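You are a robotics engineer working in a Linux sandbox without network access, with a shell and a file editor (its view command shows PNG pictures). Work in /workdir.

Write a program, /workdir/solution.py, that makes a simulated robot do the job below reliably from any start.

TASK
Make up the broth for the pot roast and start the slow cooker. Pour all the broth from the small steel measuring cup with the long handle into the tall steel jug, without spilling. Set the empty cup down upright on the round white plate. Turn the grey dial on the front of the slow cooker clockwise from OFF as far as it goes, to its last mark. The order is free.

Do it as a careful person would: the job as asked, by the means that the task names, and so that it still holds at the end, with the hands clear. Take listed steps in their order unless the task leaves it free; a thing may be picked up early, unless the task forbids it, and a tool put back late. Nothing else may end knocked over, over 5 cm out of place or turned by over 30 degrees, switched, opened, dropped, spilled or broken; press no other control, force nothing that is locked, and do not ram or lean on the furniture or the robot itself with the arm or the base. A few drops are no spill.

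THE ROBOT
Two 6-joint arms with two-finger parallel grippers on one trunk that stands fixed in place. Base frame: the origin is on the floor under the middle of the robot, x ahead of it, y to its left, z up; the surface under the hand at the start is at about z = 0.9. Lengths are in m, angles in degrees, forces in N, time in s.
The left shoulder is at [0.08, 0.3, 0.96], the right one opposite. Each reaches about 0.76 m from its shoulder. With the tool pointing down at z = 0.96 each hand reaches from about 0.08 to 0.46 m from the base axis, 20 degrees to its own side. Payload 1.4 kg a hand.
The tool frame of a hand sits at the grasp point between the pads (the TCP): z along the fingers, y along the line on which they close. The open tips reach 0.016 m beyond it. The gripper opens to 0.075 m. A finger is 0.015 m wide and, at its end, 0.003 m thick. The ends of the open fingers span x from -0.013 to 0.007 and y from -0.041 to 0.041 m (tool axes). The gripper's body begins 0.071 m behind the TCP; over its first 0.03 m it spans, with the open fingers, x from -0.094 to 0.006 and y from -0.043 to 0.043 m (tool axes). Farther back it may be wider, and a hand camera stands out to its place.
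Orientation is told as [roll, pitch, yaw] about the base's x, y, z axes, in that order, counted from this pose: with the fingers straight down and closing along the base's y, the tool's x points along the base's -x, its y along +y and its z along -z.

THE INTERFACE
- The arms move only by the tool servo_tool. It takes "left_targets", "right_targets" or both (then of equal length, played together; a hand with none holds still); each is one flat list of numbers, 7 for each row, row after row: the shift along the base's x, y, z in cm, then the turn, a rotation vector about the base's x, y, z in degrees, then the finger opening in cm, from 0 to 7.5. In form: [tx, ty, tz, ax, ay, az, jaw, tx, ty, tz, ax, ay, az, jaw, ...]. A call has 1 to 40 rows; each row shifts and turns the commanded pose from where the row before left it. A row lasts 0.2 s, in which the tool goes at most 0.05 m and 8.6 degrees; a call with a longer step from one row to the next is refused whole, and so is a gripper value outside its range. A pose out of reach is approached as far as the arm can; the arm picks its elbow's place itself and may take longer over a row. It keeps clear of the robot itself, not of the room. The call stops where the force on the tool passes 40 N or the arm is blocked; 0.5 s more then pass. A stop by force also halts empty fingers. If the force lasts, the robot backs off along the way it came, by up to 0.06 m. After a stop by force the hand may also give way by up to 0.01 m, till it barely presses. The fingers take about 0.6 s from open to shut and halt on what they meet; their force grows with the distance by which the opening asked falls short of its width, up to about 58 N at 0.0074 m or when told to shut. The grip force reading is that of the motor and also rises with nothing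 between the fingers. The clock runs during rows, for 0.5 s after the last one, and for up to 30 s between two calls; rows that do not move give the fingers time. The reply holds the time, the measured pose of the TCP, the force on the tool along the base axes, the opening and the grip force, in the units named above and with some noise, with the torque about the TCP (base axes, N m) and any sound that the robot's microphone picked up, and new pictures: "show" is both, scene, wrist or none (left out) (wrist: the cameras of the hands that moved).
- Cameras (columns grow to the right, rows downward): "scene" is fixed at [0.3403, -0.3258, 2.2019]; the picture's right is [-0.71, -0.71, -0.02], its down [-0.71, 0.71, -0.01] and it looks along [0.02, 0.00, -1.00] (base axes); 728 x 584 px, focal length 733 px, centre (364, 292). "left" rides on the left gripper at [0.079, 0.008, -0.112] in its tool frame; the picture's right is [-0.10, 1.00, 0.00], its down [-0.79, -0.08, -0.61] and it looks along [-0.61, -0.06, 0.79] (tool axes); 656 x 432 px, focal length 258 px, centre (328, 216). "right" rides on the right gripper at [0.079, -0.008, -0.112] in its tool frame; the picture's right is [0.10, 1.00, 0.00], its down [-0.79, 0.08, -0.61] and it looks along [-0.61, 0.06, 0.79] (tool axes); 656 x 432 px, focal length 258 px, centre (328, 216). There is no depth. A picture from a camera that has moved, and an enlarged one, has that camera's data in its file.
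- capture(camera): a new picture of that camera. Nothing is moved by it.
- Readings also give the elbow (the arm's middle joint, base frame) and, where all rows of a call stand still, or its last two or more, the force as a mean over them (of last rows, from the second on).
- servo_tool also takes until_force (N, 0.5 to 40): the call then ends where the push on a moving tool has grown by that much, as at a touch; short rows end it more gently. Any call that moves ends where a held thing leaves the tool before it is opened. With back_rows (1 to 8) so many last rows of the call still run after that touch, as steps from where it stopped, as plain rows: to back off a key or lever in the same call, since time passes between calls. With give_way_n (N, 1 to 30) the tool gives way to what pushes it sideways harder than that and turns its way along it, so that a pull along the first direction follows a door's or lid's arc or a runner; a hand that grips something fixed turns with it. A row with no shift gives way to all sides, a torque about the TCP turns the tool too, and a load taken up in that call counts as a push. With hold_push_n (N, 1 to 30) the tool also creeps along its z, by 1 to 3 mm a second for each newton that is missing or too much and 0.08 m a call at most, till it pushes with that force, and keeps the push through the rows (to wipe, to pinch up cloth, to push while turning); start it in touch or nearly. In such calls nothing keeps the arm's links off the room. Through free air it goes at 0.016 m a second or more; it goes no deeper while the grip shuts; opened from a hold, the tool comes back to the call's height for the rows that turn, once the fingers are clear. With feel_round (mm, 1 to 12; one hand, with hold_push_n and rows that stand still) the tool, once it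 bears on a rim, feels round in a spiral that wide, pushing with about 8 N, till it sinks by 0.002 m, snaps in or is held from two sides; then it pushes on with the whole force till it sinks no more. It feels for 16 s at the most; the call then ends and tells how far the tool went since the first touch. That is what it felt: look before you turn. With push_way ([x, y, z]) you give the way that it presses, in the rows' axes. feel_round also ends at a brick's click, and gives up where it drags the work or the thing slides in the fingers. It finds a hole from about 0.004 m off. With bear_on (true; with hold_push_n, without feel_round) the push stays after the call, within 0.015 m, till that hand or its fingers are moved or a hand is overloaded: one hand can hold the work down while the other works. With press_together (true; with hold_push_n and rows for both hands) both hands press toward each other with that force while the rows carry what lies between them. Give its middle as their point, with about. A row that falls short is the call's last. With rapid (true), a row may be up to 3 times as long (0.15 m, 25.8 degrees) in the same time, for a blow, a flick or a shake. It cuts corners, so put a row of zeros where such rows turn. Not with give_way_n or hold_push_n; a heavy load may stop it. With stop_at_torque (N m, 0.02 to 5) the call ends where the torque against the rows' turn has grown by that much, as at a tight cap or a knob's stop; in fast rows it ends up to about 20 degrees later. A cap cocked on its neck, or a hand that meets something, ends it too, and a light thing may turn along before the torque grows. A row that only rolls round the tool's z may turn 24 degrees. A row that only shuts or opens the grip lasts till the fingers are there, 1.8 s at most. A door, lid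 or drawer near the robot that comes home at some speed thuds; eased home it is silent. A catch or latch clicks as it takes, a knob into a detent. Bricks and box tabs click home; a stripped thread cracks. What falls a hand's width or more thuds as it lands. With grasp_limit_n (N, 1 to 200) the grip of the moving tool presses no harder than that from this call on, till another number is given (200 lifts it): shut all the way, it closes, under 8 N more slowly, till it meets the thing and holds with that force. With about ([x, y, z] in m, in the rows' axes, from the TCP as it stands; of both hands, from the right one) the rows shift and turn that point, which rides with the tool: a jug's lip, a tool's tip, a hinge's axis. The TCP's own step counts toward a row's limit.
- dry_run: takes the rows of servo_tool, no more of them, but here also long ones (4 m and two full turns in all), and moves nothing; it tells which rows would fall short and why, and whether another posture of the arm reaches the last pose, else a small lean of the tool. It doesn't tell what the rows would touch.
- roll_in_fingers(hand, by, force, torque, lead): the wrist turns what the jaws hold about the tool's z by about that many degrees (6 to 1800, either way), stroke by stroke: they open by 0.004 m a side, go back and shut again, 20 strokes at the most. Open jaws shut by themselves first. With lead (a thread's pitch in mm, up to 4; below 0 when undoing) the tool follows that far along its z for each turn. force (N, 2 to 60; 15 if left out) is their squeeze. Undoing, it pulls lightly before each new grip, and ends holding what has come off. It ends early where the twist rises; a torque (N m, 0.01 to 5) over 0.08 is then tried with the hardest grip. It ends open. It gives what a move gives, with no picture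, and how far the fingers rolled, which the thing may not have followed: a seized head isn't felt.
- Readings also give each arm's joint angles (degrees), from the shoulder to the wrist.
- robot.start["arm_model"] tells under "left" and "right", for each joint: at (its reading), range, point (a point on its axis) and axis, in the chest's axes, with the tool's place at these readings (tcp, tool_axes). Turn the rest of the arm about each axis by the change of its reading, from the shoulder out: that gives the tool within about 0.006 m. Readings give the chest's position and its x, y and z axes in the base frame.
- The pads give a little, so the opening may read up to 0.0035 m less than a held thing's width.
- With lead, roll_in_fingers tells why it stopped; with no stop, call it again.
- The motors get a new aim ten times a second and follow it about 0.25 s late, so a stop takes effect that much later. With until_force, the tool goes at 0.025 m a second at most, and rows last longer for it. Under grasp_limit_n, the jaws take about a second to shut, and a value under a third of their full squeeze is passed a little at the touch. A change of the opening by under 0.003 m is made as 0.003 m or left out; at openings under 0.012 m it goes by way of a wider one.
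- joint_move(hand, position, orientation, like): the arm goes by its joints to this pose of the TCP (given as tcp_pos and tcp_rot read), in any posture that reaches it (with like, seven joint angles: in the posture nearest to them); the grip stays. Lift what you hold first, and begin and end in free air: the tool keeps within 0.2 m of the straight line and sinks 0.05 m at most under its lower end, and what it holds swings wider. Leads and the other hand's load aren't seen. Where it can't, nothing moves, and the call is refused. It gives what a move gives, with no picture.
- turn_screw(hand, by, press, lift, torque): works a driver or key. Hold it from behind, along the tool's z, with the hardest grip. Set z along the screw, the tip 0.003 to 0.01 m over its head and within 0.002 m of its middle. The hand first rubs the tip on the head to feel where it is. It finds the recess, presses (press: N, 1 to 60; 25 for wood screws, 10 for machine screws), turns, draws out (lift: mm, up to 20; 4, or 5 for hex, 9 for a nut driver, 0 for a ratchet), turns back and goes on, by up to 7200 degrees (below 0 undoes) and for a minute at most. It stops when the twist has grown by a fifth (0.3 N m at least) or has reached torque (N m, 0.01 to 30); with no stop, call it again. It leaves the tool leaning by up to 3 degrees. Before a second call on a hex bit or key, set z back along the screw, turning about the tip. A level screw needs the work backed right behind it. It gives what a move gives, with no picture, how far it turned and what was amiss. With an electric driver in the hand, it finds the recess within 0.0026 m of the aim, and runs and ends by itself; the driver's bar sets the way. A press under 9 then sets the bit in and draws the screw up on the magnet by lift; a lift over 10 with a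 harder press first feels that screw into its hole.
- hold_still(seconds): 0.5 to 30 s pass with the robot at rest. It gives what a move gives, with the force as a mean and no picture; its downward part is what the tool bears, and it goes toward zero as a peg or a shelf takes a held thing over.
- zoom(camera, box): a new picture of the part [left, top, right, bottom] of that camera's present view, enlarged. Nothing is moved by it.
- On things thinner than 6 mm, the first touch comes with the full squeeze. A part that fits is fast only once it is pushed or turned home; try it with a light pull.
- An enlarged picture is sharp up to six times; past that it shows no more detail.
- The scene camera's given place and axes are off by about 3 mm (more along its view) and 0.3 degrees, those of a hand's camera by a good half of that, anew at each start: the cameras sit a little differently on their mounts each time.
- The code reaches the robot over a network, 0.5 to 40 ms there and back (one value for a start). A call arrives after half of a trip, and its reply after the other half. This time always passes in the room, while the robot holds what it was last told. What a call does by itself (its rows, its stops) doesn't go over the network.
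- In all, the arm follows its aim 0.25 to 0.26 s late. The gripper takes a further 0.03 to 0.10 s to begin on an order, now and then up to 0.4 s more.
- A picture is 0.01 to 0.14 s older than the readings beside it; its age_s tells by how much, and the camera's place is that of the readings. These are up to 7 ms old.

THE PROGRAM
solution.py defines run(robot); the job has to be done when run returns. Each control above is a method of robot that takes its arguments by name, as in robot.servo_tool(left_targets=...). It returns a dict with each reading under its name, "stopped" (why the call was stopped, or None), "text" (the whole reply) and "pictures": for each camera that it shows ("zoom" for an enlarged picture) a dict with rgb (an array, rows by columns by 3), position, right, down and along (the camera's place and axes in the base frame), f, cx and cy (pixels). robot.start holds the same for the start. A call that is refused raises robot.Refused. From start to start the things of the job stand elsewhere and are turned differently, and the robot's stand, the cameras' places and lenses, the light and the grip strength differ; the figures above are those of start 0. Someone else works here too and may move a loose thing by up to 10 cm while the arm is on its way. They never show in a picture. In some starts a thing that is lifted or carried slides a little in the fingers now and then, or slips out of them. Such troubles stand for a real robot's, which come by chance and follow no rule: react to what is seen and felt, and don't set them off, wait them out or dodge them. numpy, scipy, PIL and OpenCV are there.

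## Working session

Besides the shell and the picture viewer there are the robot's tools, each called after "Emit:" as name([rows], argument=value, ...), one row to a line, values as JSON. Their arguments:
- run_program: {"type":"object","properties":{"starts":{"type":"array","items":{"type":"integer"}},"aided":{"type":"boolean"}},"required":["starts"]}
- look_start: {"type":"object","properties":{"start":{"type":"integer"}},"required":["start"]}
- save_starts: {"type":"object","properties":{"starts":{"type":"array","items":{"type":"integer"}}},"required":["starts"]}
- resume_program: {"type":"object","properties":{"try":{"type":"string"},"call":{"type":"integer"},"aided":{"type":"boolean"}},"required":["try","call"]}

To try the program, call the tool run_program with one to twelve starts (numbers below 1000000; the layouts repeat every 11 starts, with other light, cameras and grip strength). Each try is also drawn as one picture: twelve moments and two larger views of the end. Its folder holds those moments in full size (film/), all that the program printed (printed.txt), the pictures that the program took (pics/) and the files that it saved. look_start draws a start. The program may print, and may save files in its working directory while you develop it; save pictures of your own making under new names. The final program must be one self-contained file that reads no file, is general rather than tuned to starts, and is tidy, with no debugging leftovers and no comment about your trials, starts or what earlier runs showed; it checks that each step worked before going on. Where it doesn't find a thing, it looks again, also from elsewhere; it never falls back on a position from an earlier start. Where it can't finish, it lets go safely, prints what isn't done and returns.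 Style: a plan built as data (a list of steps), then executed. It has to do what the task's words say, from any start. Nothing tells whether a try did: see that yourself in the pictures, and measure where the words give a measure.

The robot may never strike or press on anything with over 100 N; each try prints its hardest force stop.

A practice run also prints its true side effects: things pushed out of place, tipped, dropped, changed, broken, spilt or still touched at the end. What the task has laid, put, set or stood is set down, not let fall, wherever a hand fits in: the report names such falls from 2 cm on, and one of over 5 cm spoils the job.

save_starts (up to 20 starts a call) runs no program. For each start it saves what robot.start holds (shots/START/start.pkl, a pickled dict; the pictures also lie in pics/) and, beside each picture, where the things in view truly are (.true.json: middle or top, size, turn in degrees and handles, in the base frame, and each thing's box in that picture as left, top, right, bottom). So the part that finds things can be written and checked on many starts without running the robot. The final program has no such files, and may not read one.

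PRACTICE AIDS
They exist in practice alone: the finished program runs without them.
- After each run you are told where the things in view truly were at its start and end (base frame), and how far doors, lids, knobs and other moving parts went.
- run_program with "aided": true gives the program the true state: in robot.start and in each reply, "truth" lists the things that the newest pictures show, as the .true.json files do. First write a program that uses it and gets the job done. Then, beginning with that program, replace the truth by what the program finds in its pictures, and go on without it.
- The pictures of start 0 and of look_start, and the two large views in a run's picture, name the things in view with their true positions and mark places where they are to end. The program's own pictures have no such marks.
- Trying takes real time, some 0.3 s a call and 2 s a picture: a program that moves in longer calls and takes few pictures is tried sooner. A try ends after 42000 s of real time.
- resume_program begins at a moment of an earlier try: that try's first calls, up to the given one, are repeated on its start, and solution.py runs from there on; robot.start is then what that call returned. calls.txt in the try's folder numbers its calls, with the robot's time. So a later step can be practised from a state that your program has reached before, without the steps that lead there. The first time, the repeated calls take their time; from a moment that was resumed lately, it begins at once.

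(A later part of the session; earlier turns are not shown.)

View /workdir/m0.png

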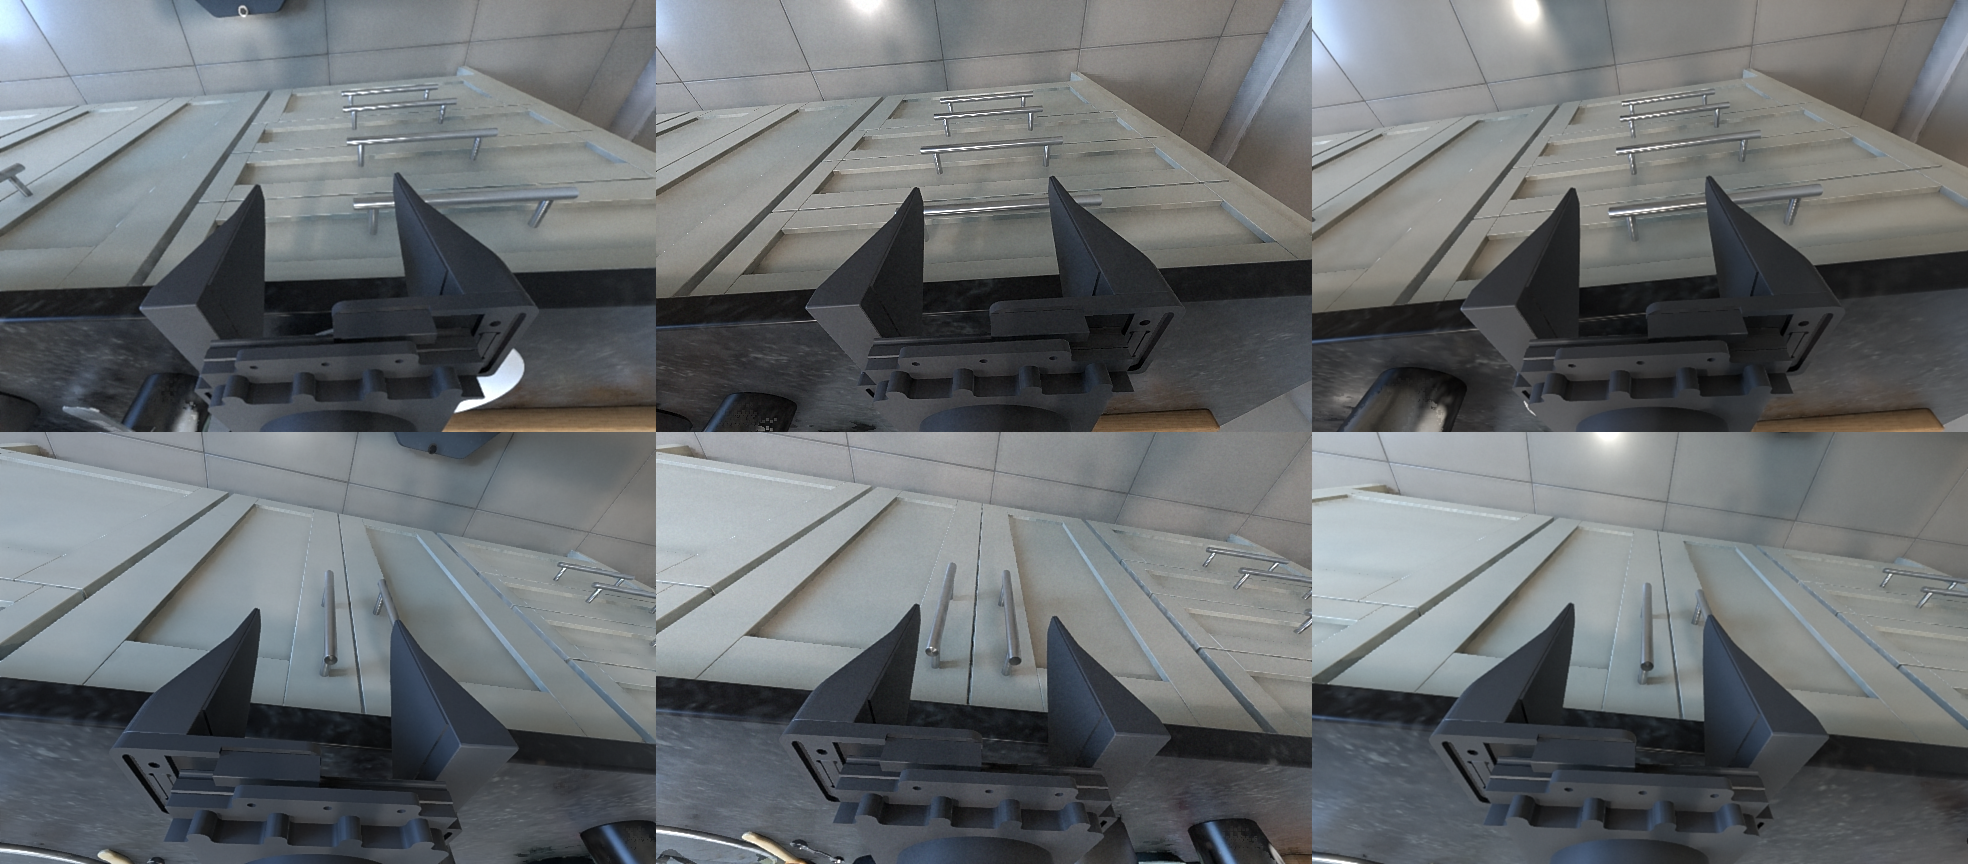

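```bash
mkdir -p /workdir/dev; cd /workdir; cat > dev/kin.py <<'E'
import numpy as np
from scipy.spatial.transform import Rotation as Rot
DOWN=np.diag([-1.,1.,-1.])
Z=np.array([0,0,1.])
def unit(v):
    v=np.asarray(v,float); return v/np.linalg.norm(v,axis=-1,keepdims=True)
def rot(axis,deg): return Rot.from_rotvec(unit(axis)*np.radians(deg)).as_matrix()
def rpy(r): return Rot.from_euler('xyz',r,degrees=True).as_matrix()@DOWN
BASE={'left':np.array([.06,.3,.96]),'right':np.array([.06,-.3,.96])}
R0,L1,FA,FB,L4,L6,OFF=.02,.264,.245,.06,.0739,.1666,.0435
L2=np.hypot(FA,FB); BEND=np.arctan2(FB,FA)
LO=np.array([-140,-88,14,-88,-88,-118.]);HI=np.array([140,118,175,88,88,118.])
def ik(hand,p,R):
    x,z=R[...,0],R[...,2]
    w=p-L6*z-OFF*x-BASE[hand]
    q1=np.arctan2(w[...,1],w[...,0])
    e=np.stack([np.cos(q1),np.sin(q1),0*q1],-1); n=np.stack([-np.sin(q1),np.cos(q1),0*q1],-1)
    zn=(z*n).sum(-1); q5=np.arcsin(np.clip(zn,-1,1))
    pitch=np.arctan2((z*e).sum(-1),z[...,2])%(2*np.pi)
    r=(w*e).sum(-1)-R0-L4*np.sin(pitch); h=w[...,2]-L4*np.cos(pitch)
    D=np.hypot(r,h)
    c=(D*D-L1*L1-L2*L2)/(2*L1*L2)
    g=np.arccos(np.clip(c,-1,1))
    q2=np.arctan2(r,h)-np.arctan2(L2*np.sin(g),L1+L2*np.cos(g))
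    q3=g+BEND; q4=pitch-q2-q3
    x0=e*np.cos(pitch)[...,None]-Z*np.sin(pitch)[...,None]
    y0=np.cross(z,x0)
    q6=np.arctan2((x*y0).sum(-1),(x*x0).sum(-1))
    q=np.degrees(np.stack([q1,q2,q3,q4,q5,q6],-1))
    return q,L1+L2-D
def fk(hand,q,full=False):
    q=np.radians(np.asarray(q,float)); q1,q2,q3,q4,q5,q6=[q[...,i,None] for i in range(6)]
    e=np.concatenate([np.cos(q1),np.sin(q1),0*q1],-1); n=np.concatenate([-np.sin(q1),np.cos(q1),0*q1],-1)
    d=lambda a:e*np.sin(a)+Z*np.cos(a)
    s=BASE[hand]+R0*e; el=s+L1*d(q2); j4=el+L2*d(q2+q3-BEND); P=q2+q3+q4
    w=j4+L4*d(P); z=d(P)*np.cos(q5)+n*np.sin(q5); x0=d(P+np.pi/2); y0=np.cross(z,x0)
    x=x0*np.cos(q6)+y0*np.sin(q6); y=np.cross(z,x)
    p=w+L6*z+OFF*x; R=np.stack([x,y,z],-1)
    return (p,R,s,el,j4,w) if full else (p,R)
E
cat > dev/t1.py <<'E'
import sys;sys.path.insert(0,'dev')
from kin import *
import pickle
for i in (0,1,2,5):
    s=pickle.load(open(f'shots/{i}/start.pkl','rb'))
    for h in('left','right'):
        p=np.array(s[h+'_tcp_pos']);R=rpy(s[h+'_tcp_rot'])
        q,m=ik(h,p,R);print(h,q.round(1),s[h+'_joint angles'],np.abs(fk(h,q)[0]-p).max().round(5))
        m=s['arm_model'][h];P=np.array(m['point']);print('   ',np.linalg.norm(np.diff(P,axis=0),axis=1).round(4), (np.array(m['tool_axes'])@(np.array(m['tcp'])-P[4])).round(4),(np.array(m['tool_axes'])@(P[5]-P[4])).round(4))
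E
python3 dev/t1.py
```

```text
left [-0.2 26.6 93.4 59.8  0.1  0.3] [0.2, 26.7, 0.0, 93.2, 59.9, 90.1, -0.3] 0.0
    [0.0455 0.     0.264  0.2523 0.0839 0.053 ] [ 4.400e-02 -1.000e-04  2.404e-01] [-0.0394  0.0001  0.074 ]
right [-58.6   0.9 103.8  76.    0.2 -58.4] [-58.5, 0.9, 0.0, 103.8, 76.0, 89.8, -58.4] 0.0
    [0.0455 0.     0.264  0.2523 0.0839 0.053 ] [ 4.420e-02 -2.000e-04  2.403e-01] [-0.0205 -0.0338  0.074 ]
left [  0.2   7.7 118.3  53.7   0.3   0.2] [-0.2, 7.9, 0.0, 118.2, 53.6, 90.3, -0.2] 0.0
    [0.0455 0.     0.264  0.2523 0.0839 0.0529] [ 0.044  -0.0004  0.2403] [-0.0395 -0.0002  0.0741]
right [-15.4   7.2 119.2  53.5   0.3 -16. ] [-15.4, 7.3, 0.0, 119.1, 53.5, 89.7, -16.0] 0.0
    [0.0455 0.     0.264  0.2523 0.0839 0.053 ] [ 0.0441 -0.0005  0.2402] [-0.0378 -0.0113  0.074 ]
left [-11.    7.5 118.7  53.8  -0.4 -11. ] [11.0, 7.6, 0.0, 118.7, 53.7, 89.6, 10.9] 0.0
    [0.0455 0.     0.264  0.2522 0.0839 0.0529] [0.0439 0.0006 0.2403] [-0.0389 -0.0069  0.0741]
right [ -0.    7.8 118.6  54.3   0.3  -0.2] [0.0, 8.0, 0.0, 118.4, 54.3, 89.7, -0.2] 0.0
    [0.0455 0.     0.2639 0.2522 0.0839 0.0529] [ 0.044  -0.0003  0.2403] [-0.0395 -0.0004  0.074 ]
left [-0.3 26.6 93.4 59.8  0.4  0.3] [0.3, 26.7, 0.0, 93.3, 59.7, 90.4, -0.3] 0.0
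    [0.0455 0.     0.264  0.2522 0.0839 0.053 ] [ 0.044  -0.0005  0.2403] [-0.0396 -0.0002  0.074 ]
right [ 0.2 26.7 93.4 59.8  0.4 -0.3] [0.2, 26.8, 0.0, 93.3, 59.8, 89.6, -0.3] 0.0
    [0.0455 0.     0.264  0.2522 0.0839 0.053 ] [ 0.044  -0.0005  0.2403] [-0.0395 -0.0007  0.074 ]
```

```bash
cd /workdir; sed -i 's/R0,L1,FA,FB,L4,L6,OFF=.*/R0,L1,FA,FB,L4,L6,OFF=.02,.264,.245,.06,.074,.1663,.044/' dev/kin.py
cat > dev/xlib.py <<'E'
import pickle,cv2
def toolR(tilt,az,roll=0):
    return rot(Z,az)@rot([0,1,0],-tilt)@DOWN@rot(Z,roll)
class X:
    def __init__(s,robot):
        s.r=robot; s.last=robot.start; s.jaw={'left':7.5,'right':7.5}; s.n=0; s.log=[]
        s.cmd={h:s.pose(h) for h in BASE}
    def pose(s,h): return np.array(s.last[h+'_tcp_pos']),rpy(s.last[h+'_tcp_rot'])
    def go(s,h,p,R=None,jaw=None,v=4,w=7,hold=2,**kw):
        p0,R0_=s.cmd[h]; p=np.array(p,float); R=R0_ if R is None else R
        if jaw is not None: s.jaw[h]=jaw
        d=(p-p0)*100; a=Rot.from_matrix(R@R0_.T).as_rotvec(degrees=True)
        n=int(max(1,np.ceil(max(np.linalg.norm(d)/v,np.linalg.norm(a)/w))))
        rows=[[*(d/n),*(a/n),s.jaw[h]]]*n+[[0]*6+[s.jaw[h]]]*hold
        for i in range(0,len(rows),40):
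            s.last=s.r.servo_tool(**{h+'_targets':[float(x) for r in rows[i:i+40] for x in r]},show='none',**kw)
        s.cmd[h]=(p,R)
        pm,Rm=s.pose(h)
        print(h,'t',s.last['time'],'cmd',p.round(3),'err mm',((pm-p)*1000).round(1),'deg',Rot.from_matrix(Rm@R.T).as_rotvec(degrees=True).round(1),'F',s.last[h+'_ft_force'],s.last[h+'_ft_torque'],'gap',s.last[h+'_finger_gap'],s.last[h+'_grasp_force'],s.last['stopped'])
        return s.last
    def shot(s,cam,name,box=None):
        r=s.r.capture(camera=cam) if box is None else s.r.zoom(camera=cam,box=[int(b) for b in box])
        pic=r['pictures']['zoom' if box is not None else cam]
        cv2.imwrite(name+'.png',pic['rgb'][...,::-1])
        pickle.dump(dict(pic=pic,last={k:v for k,v in s.last.items() if k!='pictures'},truth=r.get('truth')),open(name+'.pkl','wb'))
        return pic
    def look(s,cam,name,P,size):
        pic=s.shot(cam,name+'_full'); u,v,d=project(pic,P); h=pic['f']*size/d/2
        H,W=pic['rgb'].shape[:2]
        return s.shot(cam,name,[max(0,u-h*1.3),max(0,v-h),min(W,u+h*1.3),min(H,v+h)])
def project(pic,P):
    d=np.asarray(P)-pic['position']; z=d@pic['along']
    return pic['cx']+pic['f']*(d@pic['right'])/z,pic['cy']+pic['f']*(d@pic['down'])/z,z
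E
cat > dev/e1.py <<'E'
def run(robot):
    x=X(robot)
    cup=np.array([.4916,-.1317,.935]); dial=np.array([.686,-.405,.972]); jug=np.array([.469,-.261,.98])
    x.look('scene','s_cup',cup+[-.04,.01,0],.2)
    x.look('scene','s_dial',dial,.2)
    r=robot.capture(camera='scene'); print(r.keys())
    for h in('right','left'):
        x.go(h,x.cmd[h][0]+[0,0,0]); x.go(h,x.cmd[h][0]+[0,0,0]); 
        x.go(h,x.cmd[h][0]+[0,0,.15])
    print(x.last['text'])
    x.go('right',[.40,-.45,1.05],toolR(45,-20))
    x.go('right',[.58,-.43,1.03],toolR(60,0))
    x.look('right','d_front',dial,.12)
    x.go('right',[.50,-.45,1.10],toolR(60,-20))
    x.go('right',[.62,-.56,1.0],toolR(55,25))
    x.look('right','d_side',dial,.16)
    x.go('right',[.40,-.45,1.10],toolR(45,-20))
    x.go('left',[.42,.05,1.05],toolR(45,-35))
    x.go('left',[.45,-.02,1.0],toolR(60,-45))
    x.look('left','c_a',cup+[-.03,.01,0],.15)
    x.go('left',[.45,-.04,1.12],toolR(35,-45))
    x.look('left','c_b',cup+[-.03,.01,0],.15)
    x.look('left','j_b',jug,.2)
    x.go('left',[.38,.1,1.2],toolR(45,-55))
    x.go('right',[.45,-.2,1.25],toolR(90,10))
    x.shot('left','g_a');x.look('scene','g_s',[.35,-.2,1.25],.35)
    x.go('right',[.45,-.2,1.25],toolR(90,10,90))
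    x.shot('left','g_b');x.look('scene','g_s2',[.35,-.2,1.25],.35)
E
cat dev/kin.py dev/xlib.py dev/e1.py > solution.py
```

```text
(no output)
```

Emit:
run_program(starts=[1], aided=true)

```text
start 1: the program ran to its end; ended at 33 s after 38 calls; force stops 0; side effects: none; picture: runs/002_start1/film.png
truly, at the start (base frame, m): measuring cup middle [0.45, -0.119, 0.926], turned 163.0 degrees; steel jug middle [0.466, -0.283, 0.964], turned 83.0 degrees; side plate middle [0.542, 0.141, 0.91], turned 78.0 degrees; heat dial middle [0.686, -0.405, 0.972], turned to -60.0 degrees (shut -60.0, open 60.0); top drawer unit drawer middle [0.612, 0.162, 0.779], slid to 0.0 (shut 0.0, open 0.475); left pantry cupboard door middle [0.414, -0.301, 0.511], turned to 0.0 degrees (shut 0.0, open 108.0); second drawer unit drawer middle [0.612, 0.162, 0.635], slid to 0.0 (shut 0.0, open 0.475)
truly, at the end (base frame, m): measuring cup middle [0.45, -0.119, 0.926], turned 163.0 degrees; steel jug middle [0.466, -0.283, 0.964], turned 83.0 degrees; side plate middle [0.542, 0.141, 0.91], turned 78.0 degrees; heat dial middle [0.686, -0.405, 0.972], turned to -60.0 degrees (shut -60.0, open 60.0); onion piece middle [0.774, -0.373, 1.065], turned -162.0 degrees; onion piece middle [0.795, -0.336, 1.065], turned -9.0 degrees; onion piece middle [0.797, -0.348, 1.065], turned -1.0 degrees
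truly, parts that move: heat dial turns from -60 (shut) to 60 (open) degrees: -60 at the start, -60 to -60 on the way, -60 at the end; top drawer unit drawer slides from 0 (shut) to 475 (open) mm: 0 at the start, 0 to 0 on the way, 0 at the end; left pantry cupboard door turns from 0 (shut) to 108 (open) degrees: 0 at the start, 0 to 0 on the way, 0 at the end; second drawer unit drawer slides from 0 (shut) to 475 (open) mm: 0 at the start, 0 to 0 on the way, 0 at the end; timer key slides from 0 (shut) to 2 (open) mm: -0 at the start, -0 to -0 on the way, -0 at the end; clear key slides from 0 (shut) to 2 (open) mm: -0 at the start, -0 to -0 on the way, -0 at the end; dial turns from 0 (shut) to 355 (open) degrees: 0 at the start, 0 to 0 on the way, 0 at the end
md [0.307 0.302 1.035] err mm [-0.7 -0.5 -2. ] deg [ 0.  -0.1  0. ] F [-4.0, 1.7, -2.7] [0.02, -0.02, 0.02] gap 0.0749 0.0 None
time: 8.2
left_tcp_pos: [0.3059, 0.3013, 1.0333]
left_tcp_rot: [0.3, -0.4, 0.0]
left_ft_force: [-4.0, 1.7, -2.7]
left_mean force: [-3.23, 0.87, -2.77]
left_ft_torque: [0.02, -0.02, 0.02]
left_finger_gap: 0.0749
left_grasp_force: 0.0
left_joint angles: [-0.1, 4.6, 0.0, 87.5, 87.5, 90.3, 0.0]
left_elbow: [0.1009, 0.3, 1.2228]
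right_tcp_pos: [0.2931, -0.3753, 1.032]
right_tcp_rot: [0.2, -0.5, 0.5]
right_ft_force: [-1.4, 1.8, -0.9]
right_mean force: [-1.8, 1.71, -1.23]
right_ft_torque: [-0.03, -0.03, -0.06]
right_finger_gap: 0.0749
right_grasp_force: 0.1
right_joint angles: [-15.3, 3.9, 0.0, 88.6, 87.1, 89.7, -15.8]
right_elbow: [0.0971, -0.31, 1.2229]
left joints allow a turn about the tool's z of: [110.0, -110.0]
chest position: [0.0, 0.0001, 0.96]
chest axes: [[1.0, 0.0, 0.0], [0.0, 1.0, 0.0], [0.0, 0.0, 1.0]]
right t 10.7 cmd [ 0.4  -0.45  1.05] err mm [0.5 0.5 0.2] deg [-0.2  0.7  0.5] F [3.0, -0.2, 2.3] [-0.02, 0.04, 0.0] gap 0.0749 0.1 None
right t 12.7 cmd [ 0.58 -0.43  1.03] err mm [-5.1 -0.5 -0.5] deg [ 0.2  0.5 -0.8] F [-4.4, 1.4, -1.4] [0.04, 0.04, -0.06] gap 0.0749 0.0 None
right t 14.2 cmd [ 0.5  -0.45  1.1 ] err mm [ 2.2  1.2 -2.3] deg [0.  0.4 0.1] F [1.1, -1.2, -0.3] [-0.06, -0.04, 0.02] gap 0.0749 0.1 None
right t 16.2 cmd [ 0.62 -0.56  1.  ] err mm [-13.4  14.8   3.5] deg [ 0.9  0.8 -5.4] F [-0.5, 0.5, -0.8] [0.04, 0.06, -0.06] gap 0.0749 0.1 None
right t 18.6 cmd [ 0.4  -0.45  1.1 ] err mm [-11.6  10.6  13.3] deg [-1.6 -0.6 -4.8] F [1.5, -1.9, 1.9] [-0.05, -0.09, 0.05] gap 0.0749 0.1 None
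left t 21.3 cmd [0.42 0.05 1.05] err mm [-0.8  0.1  5.9] deg [-0.5 -0.3  0.3] F [0.3, 0.1, 2.3] [0.04, 0.08, 0.0] gap 0.0749 0.0 None
left t 22.9 cmd [ 0.45 -0.02  1.  ] err mm [1.5 3.1 7. ] deg [-0.4 -0.3  0.4] F [-0.2, 0.9, 1.6] [0.05, 0.07, 0.03] gap 0.0749 0.1 None
left t 24.4 cmd [ 0.45 -0.04  1.12] err mm [  0.3   7.2 -11.6] deg [-3.9 -4.  -0.1] F [-1.3, 2.4, 1.1] [-0.08, -0.05, 0.0] gap 0.0749 0.0 None
left t 26.5 cmd [0.38 0.1  1.2 ] err mm [  2.1   1.5 -20.6] deg [-3.2 -2.9  0.5] F [2.2, -2.1, 2.1] [-0.05, -0.05, 0.04] gap 0.0749 0.0 None
right t 29.0 cmd [ 0.45 -0.2   1.25] err mm [-17.7  10.7  10. ] deg [ 3.5  0.2 -4.3] F [-0.6, -2.2, -0.6] [0.0, 0.08, 0.03] gap 0.0749 0.1 None
right t 32.6 cmd [ 0.45 -0.2   1.25] err mm [-14.   12.9   9.8] deg [ 1.8  5.1 -0.6] F [0.7, 1.1, 2.3] [-0.07, 0.07, -0.04] gap 0.0749 0.1 None
```

```bash
cd /workdir; ls runs/002_start1 runs/002_start1/pics | tr '\n' ' '; head -12 runs/002_start1/printed.txt; cat > dev/mont.py <<'E'
import sys
from PIL import Image,ImageDraw
def mont(files,out,cols=3,w=640,h=480):
    rows=(len(files)+cols-1)//cols
    W=Image.new('RGB',(w*cols,h*rows))
    for i,f in enumerate(files):
        im=Image.open(f).convert('RGB') if isinstance(f,str) else Image.fromarray(f)
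        s=min(w/im.width,h/im.height); im=im.resize((int(im.width*s),int(im.height*s)),Image.LANCZOS)
        if isinstance(f,str): ImageDraw.Draw(im).text((3,3),f[-34:],fill=(255,255,0))
        W.paste(im,(w*(i%cols),h*(i//cols)))
    W.save(out)
if __name__=='__main__':
    c,w,h=map(int,sys.argv[1:4]); mont(sys.argv[4:],'/workdir/m.png',c,w,h)
E
cd runs/002_start1; python3 ../../dev/mont.py 3 640 480 s_cup.png s_dial.png d_front.png d_side.png c_a.png c_b.png; python3 -c "
import pickle
p=pickle.load(open('d_front.pkl','rb'));print({k:(v if k!='rgb' else v.shape) for k,v in p['pic'].items()})"
```

```text
runs/002_start1: c_a.pkl c_a.png c_a_full.pkl c_a_full.png c_b.pkl c_b.png c_b_full.pkl c_b_full.png calls.txt d_front.pkl d_front.png d_front_full.pkl d_front_full.png d_side.pkl d_side.png d_side_full.pkl d_side_full.png film film.png g_a.pkl g_a.png g_b.pkl g_b.png g_s.pkl g_s.png g_s2.pkl g_s2.png g_s2_full.pkl g_s2_full.png g_s_full.pkl g_s_full.png j_b.pkl j_b.png j_b_full.pkl j_b_full.png pics printed.txt s_cup.pkl s_cup.png s_cup_full.pkl s_cup_full.png s_dial.pkl s_dial.png s_dial_full.pkl s_dial_full.png solution.py  runs/002_start1/pics: 000_left.json 000_left.png 000_right.json 000_right.png 000_scene.json 000_scene.png 001_scene.json 001_scene.png 002_zoom.json 002_zoom.png 003_scene.json 003_scene.png 004_zoom.json 004_zoom.png 005_scene.json 005_scene.png 016_right.json 016_right.png 017_zoom.json 017_zoom.png 021_right.json 021_right.png 022_zoom.json 022_zoom.png 027_left.json 027_left.png 028_zoom.json 028_zoom.png 030_left.json 030_left.png 031_zoom.json 031_zoom.png 032_left.json 032_left.png 033_zoom.json 033_zoom.png 037_left.json 037_left.png 038_scene.json 038_scene.png 039_zoom.json 039_zoom.png 041_left.json 041_left.png 042_scene.json 042_scene.png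 043_zoom.json 043_zoom.png dict_keys(['stopped', 'text', 'taken', 'truth', 'pictures'])
right t 1.4 cmd [ 0.293 -0.376  0.884] err mm [0.  0.2 0. ] deg [0. 0. 0.] F [0.6, 0.1, 0.1] [0.0, 0.02, 0.04] gap 0.0749 0.2 None
right t 2.5 cmd [ 0.293 -0.376  0.884] err mm [0.  0.2 0. ] deg [0. 0. 0.] F [-0.3, 0.0, 0.8] [-0.01, 0.01, 0.02] gap 0.0749 0.0 None
right t 4.2 cmd [ 0.293 -0.376  1.034] err mm [ 0.3  0.5 -2.4] deg [-0.1 -0.3 -0.1] F [-1.4, 0.8, -1.8] [-0.01, -0.01, -0.02] gap 0.0749 0.0 None
left t 5.3 cmd [0.307 0.302 0.885] err mm [0.  0.1 0. ] deg [0. 0. 0.] F [0.3, 0.6, -0.3] [-0.03, -0.03, -0.01] gap 0.0749 0.0 None
left t 6.5 cmd [0.307 0.302 0.885] err mm [0.  0.1 0. ] deg [0. 0. 0.] F [0.0, 1.3, -0.8] [0.03, 0.02, 0.02] gap 0.0749 0.1 None
left t 8.2 cmd [0.307 0.302 1.035] err mm [-0.7 -0.5 -2. ] deg [ 0.  -0.1  0. ] F [-4.0, 1.7, -2.7] [0.02, -0.02, 0.02] gap 0.0749 0.0 None
time: 8.2
left_tcp_pos: [0.3059, 0.3013, 1.0333]
left_tcp_rot: [0.3, -0.4, 0.0]
left_ft_force: [-4.0, 1.7, -2.7]
left_mean force: [-3.23, 0.87, -2.77]
{'position': array([ 0.4375, -0.4362,  1.019 ]), 'right': array([-0.038 ,  0.996 , -0.0805]), 'down': array([-0.1273,  0.0751,  0.989 ]), 'along': array([0.9911, 0.0478, 0.124 ]), 'f': 869.7, 'cx': 238.6, 'cy': 489.4, 'age_s': 0.021, 'rgb': (432, 656, 3)}
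```

View /workdir/m.png

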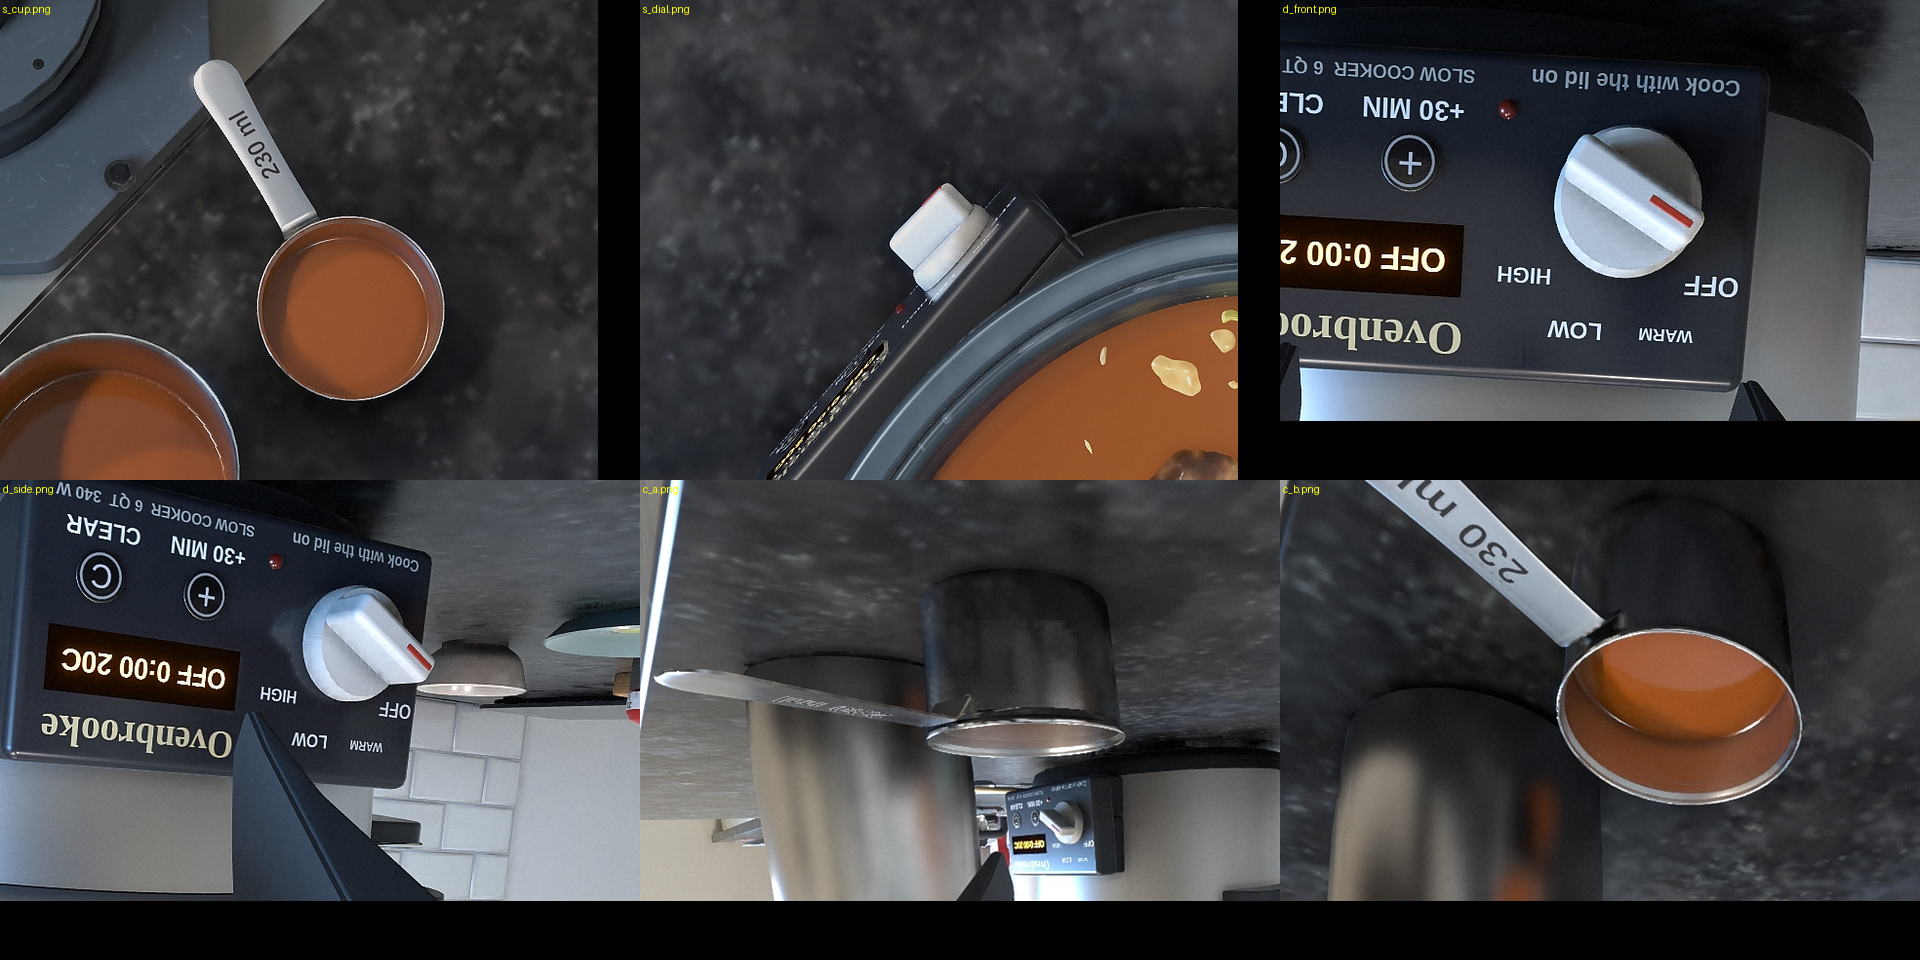

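```bash
cd /workdir/runs/002_start1; python3 ../../dev/mont.py 3 640 480 g_a.png g_b.png g_s.png g_s2.png j_b.png d_front_full.png
```

```text
(no output)
```

View /workdir/m.png

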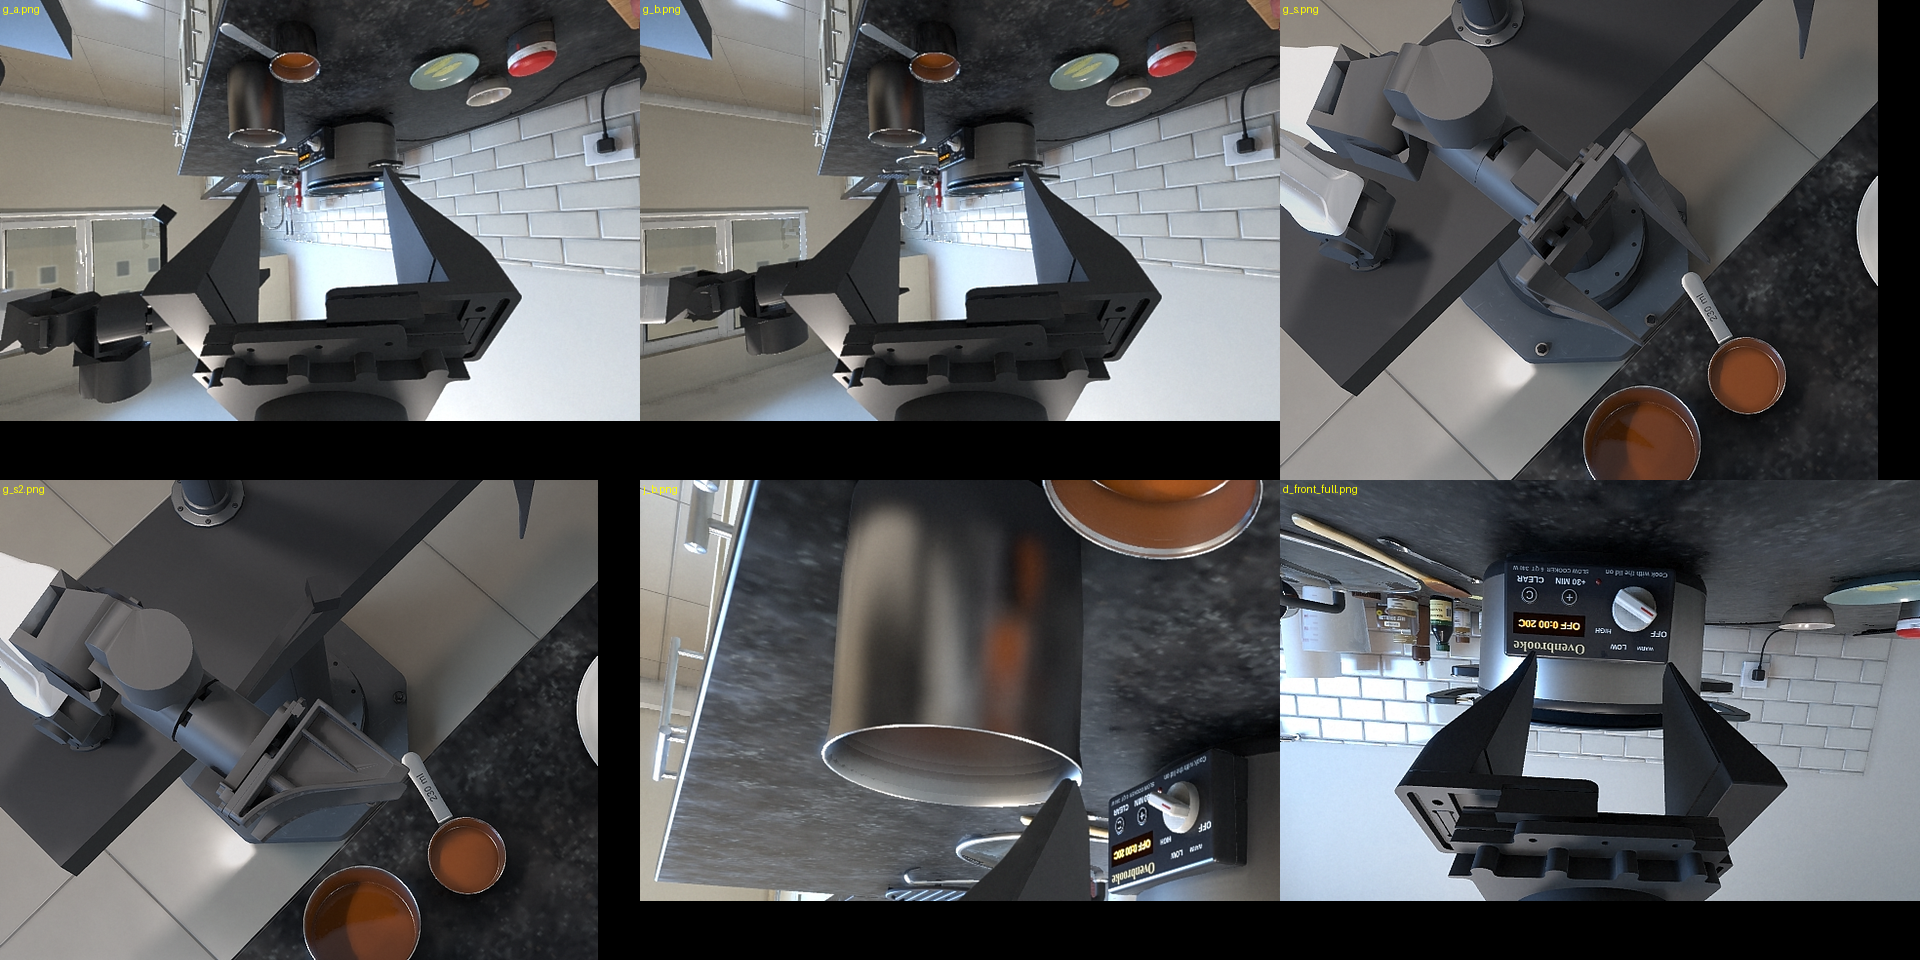

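View /workdir/runs/002_start1/film.png

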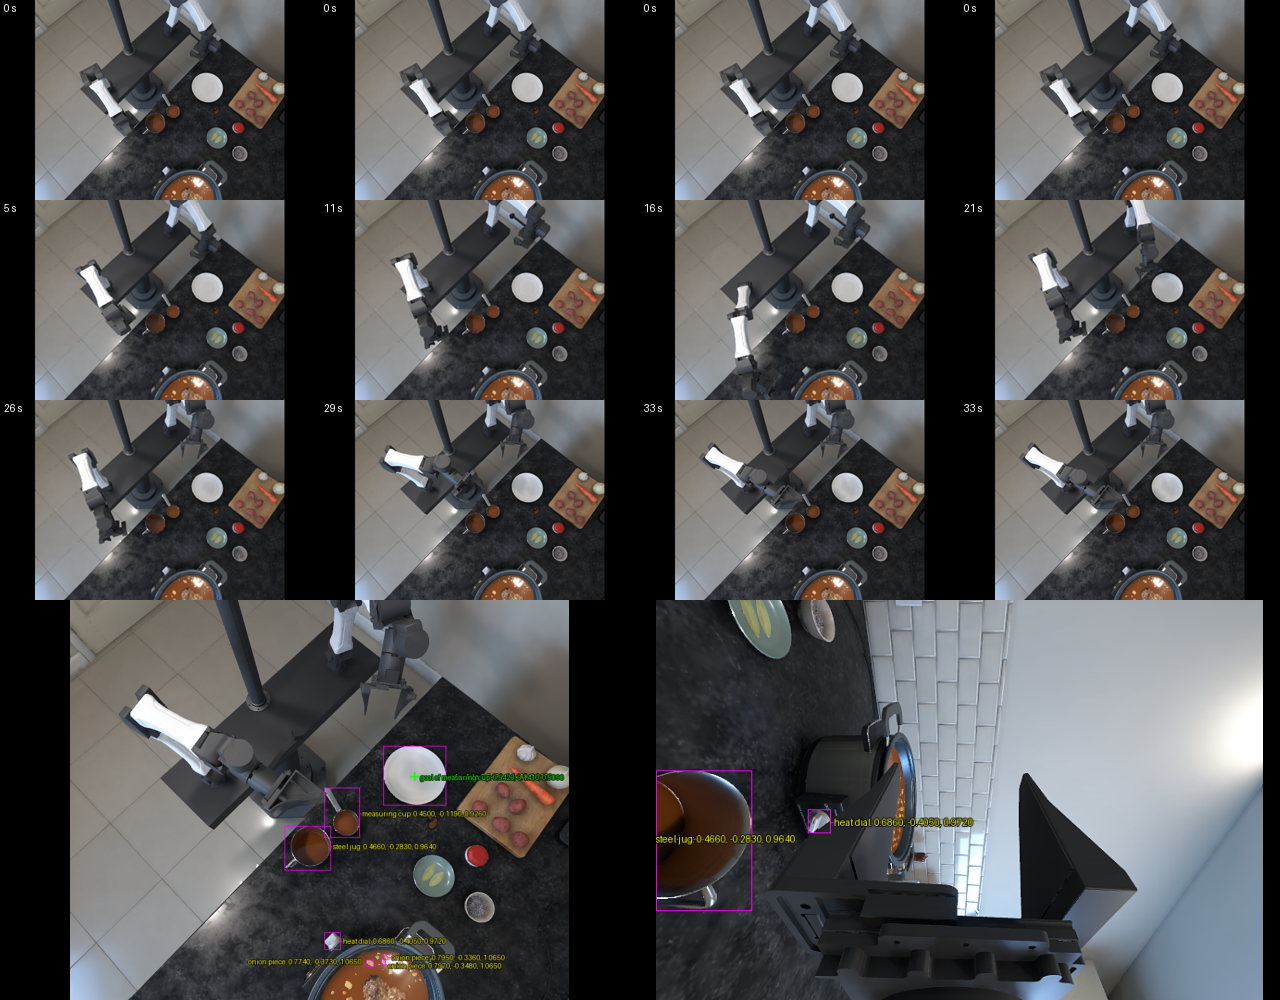

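```bash
cd /workdir; cat > dev/grid.py <<'E'
import sys;sys.path.insert(0,'/workdir/dev')
from kin import *
import pickle,cv2
from mont import mont
def project(pic,P):
    d=np.asarray(P)-pic['position']; z=d@pic['along']
    return np.stack([pic['cx']+pic['f']*(d@pic['right'])/z,pic['cy']+pic['f']*(d@pic['down'])/z],-1)
def rect(pic,o,a,b,ra,rb,ppm=3000,step=.02,gamma=.6):
    A=np.arange(ra[0],ra[1],1/ppm);B=np.arange(rb[1],rb[0],-1/ppm)
    P=np.asarray(o)+A[None,:,None]*np.asarray(a)+B[:,None,None]*np.asarray(b)
    uv=project(pic,P).astype(np.float32)
    im=cv2.remap(pic['rgb'],uv[...,0],uv[...,1],cv2.INTER_CUBIC)
    im=(255*(im/255.)**gamma).astype(np.uint8).copy()
    if step:
      for t in np.arange(np.ceil(ra[0]/step),ra[1]/step)*step:
        u=int((t-ra[0])*ppm); im[::4,min(u,im.shape[1]-1)]=(0,255,0); cv2.putText(im,f'{t*100:.0f}',(u+2,12),0,.4,(255,255,0))
      for t in np.arange(np.ceil(rb[0]/step),rb[1]/step)*step:
        v=int((rb[1]-t)*ppm); im[min(v,im.shape[0]-1),::4]=(0,255,0); cv2.putText(im,f'{t*100:.0f}',(2,v-2),0,.4,(255,255,0))
    return im
def load(f): return pickle.load(open(f,'rb'))
E
cat > dev/t2.py <<'E'
from grid import *
r='/workdir/runs/002_start1/'
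ims=[]
for n,ax in(('g_s',1),('g_s2',0)):
    d=load(r+n+'.pkl');p=np.array(d['last']['right_tcp_pos']);R=rpy(d['last']['right_tcp_rot'])
    o=p-.044*R[:,0] if ax==1 else p
    ims.append(rect(d['pic'],o,R[:,2],R[:,ax],(-.29,.03),(-.12,.12)))
d=load(r+'s_cup.pkl'); a=rot(Z,163)
ims.append(rect(d['pic'],[.45,-.119,.951],a[:,0],a[:,1],(-.1,.1),(-.06,.06),4800,.01,.9))
d=load(r+'s_dial.pkl')
ims.append(rect(d['pic'],[.686,-.405,.972],[1,0,0],[0,1,0],(-.06,.1),(-.06,.06),6000,.01,.7))
mont(ims,'/workdir/m.png',2,960,720)
E
cd dev; python3 t2.py
```

```text
(no output)
```

View /workdir/m.png

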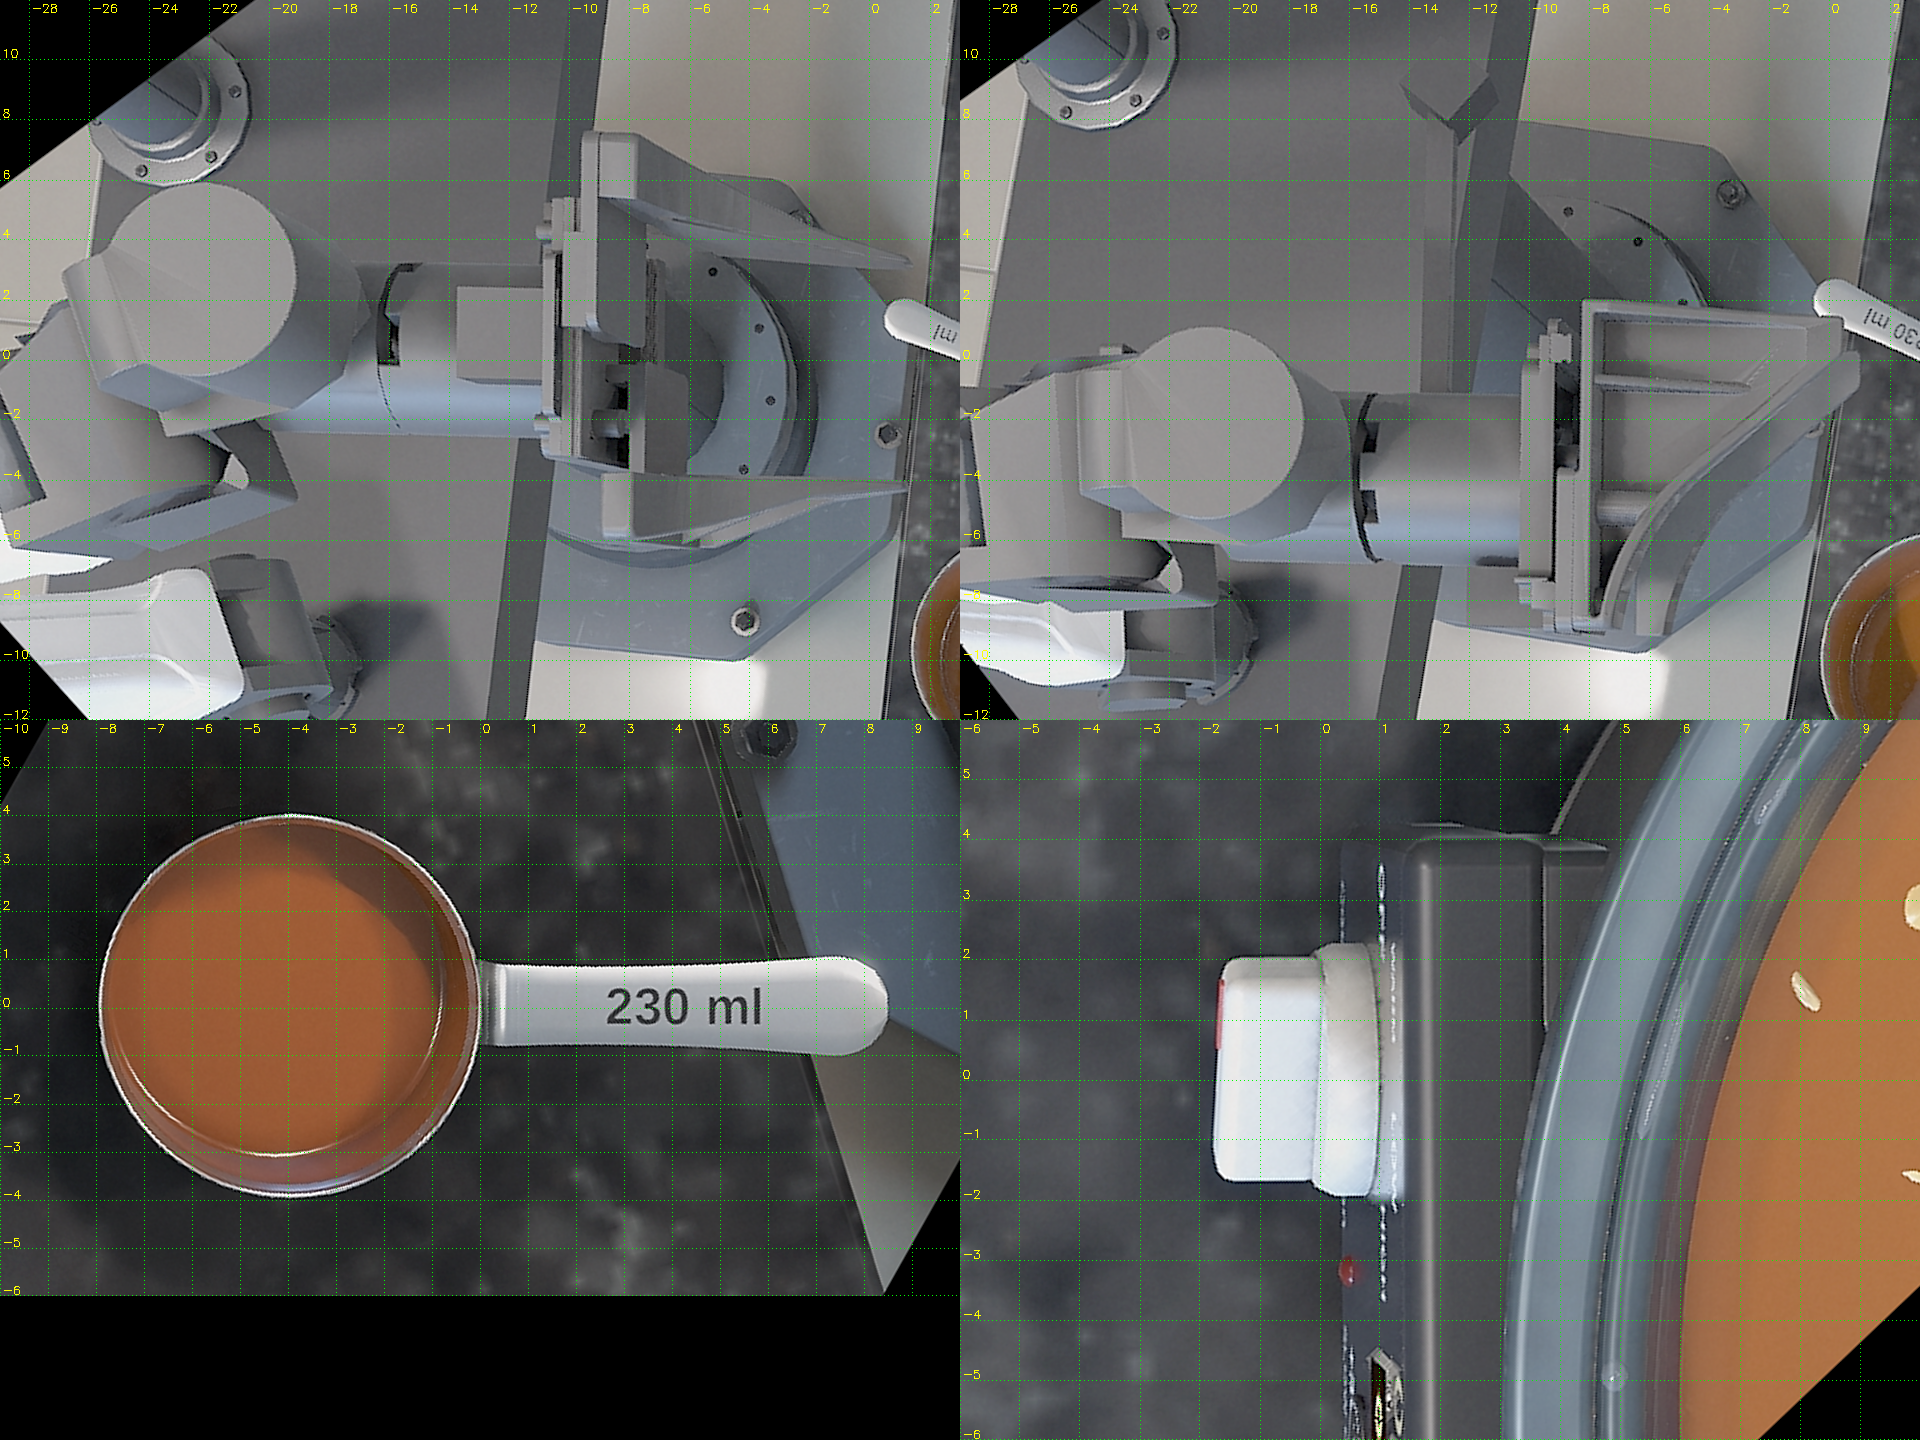

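```bash
cd /workdir; cat > dev/t3.py <<'E'
from grid import *
r='/workdir/runs/002_start1/'
ims=[]
d=load(r+'d_front_full.pkl')
ims.append(rect(d['pic'],[.694,-.405,.972],[0,-1,0],[0,0,1],(-.14,.24),(-.09,.19),2500,.02,.6))
d=load(r+'d_front.pkl')
ims.append(rect(d['pic'],[.694,-.405,.972],[0,-1,0],[0,0,1],(-.06,.09),(-.06,.05),6400,.01,.8))
for i,dial in((3,[.786,-.205]),(7,[.786,-.205])):
    s=load(f'/workdir/shots/{i}/start.pkl')
    ims.append(rect(s['pictures']['scene'],[*dial,1.1 if i==3 else .92],[0,-1,0],[1,0,0],(-.7,.4),(-.35,.45),870,.1,.7))
mont(ims,'/workdir/m.png',2,960,700)
E
cd dev; python3 t3.py
```

```text
(no output)
```

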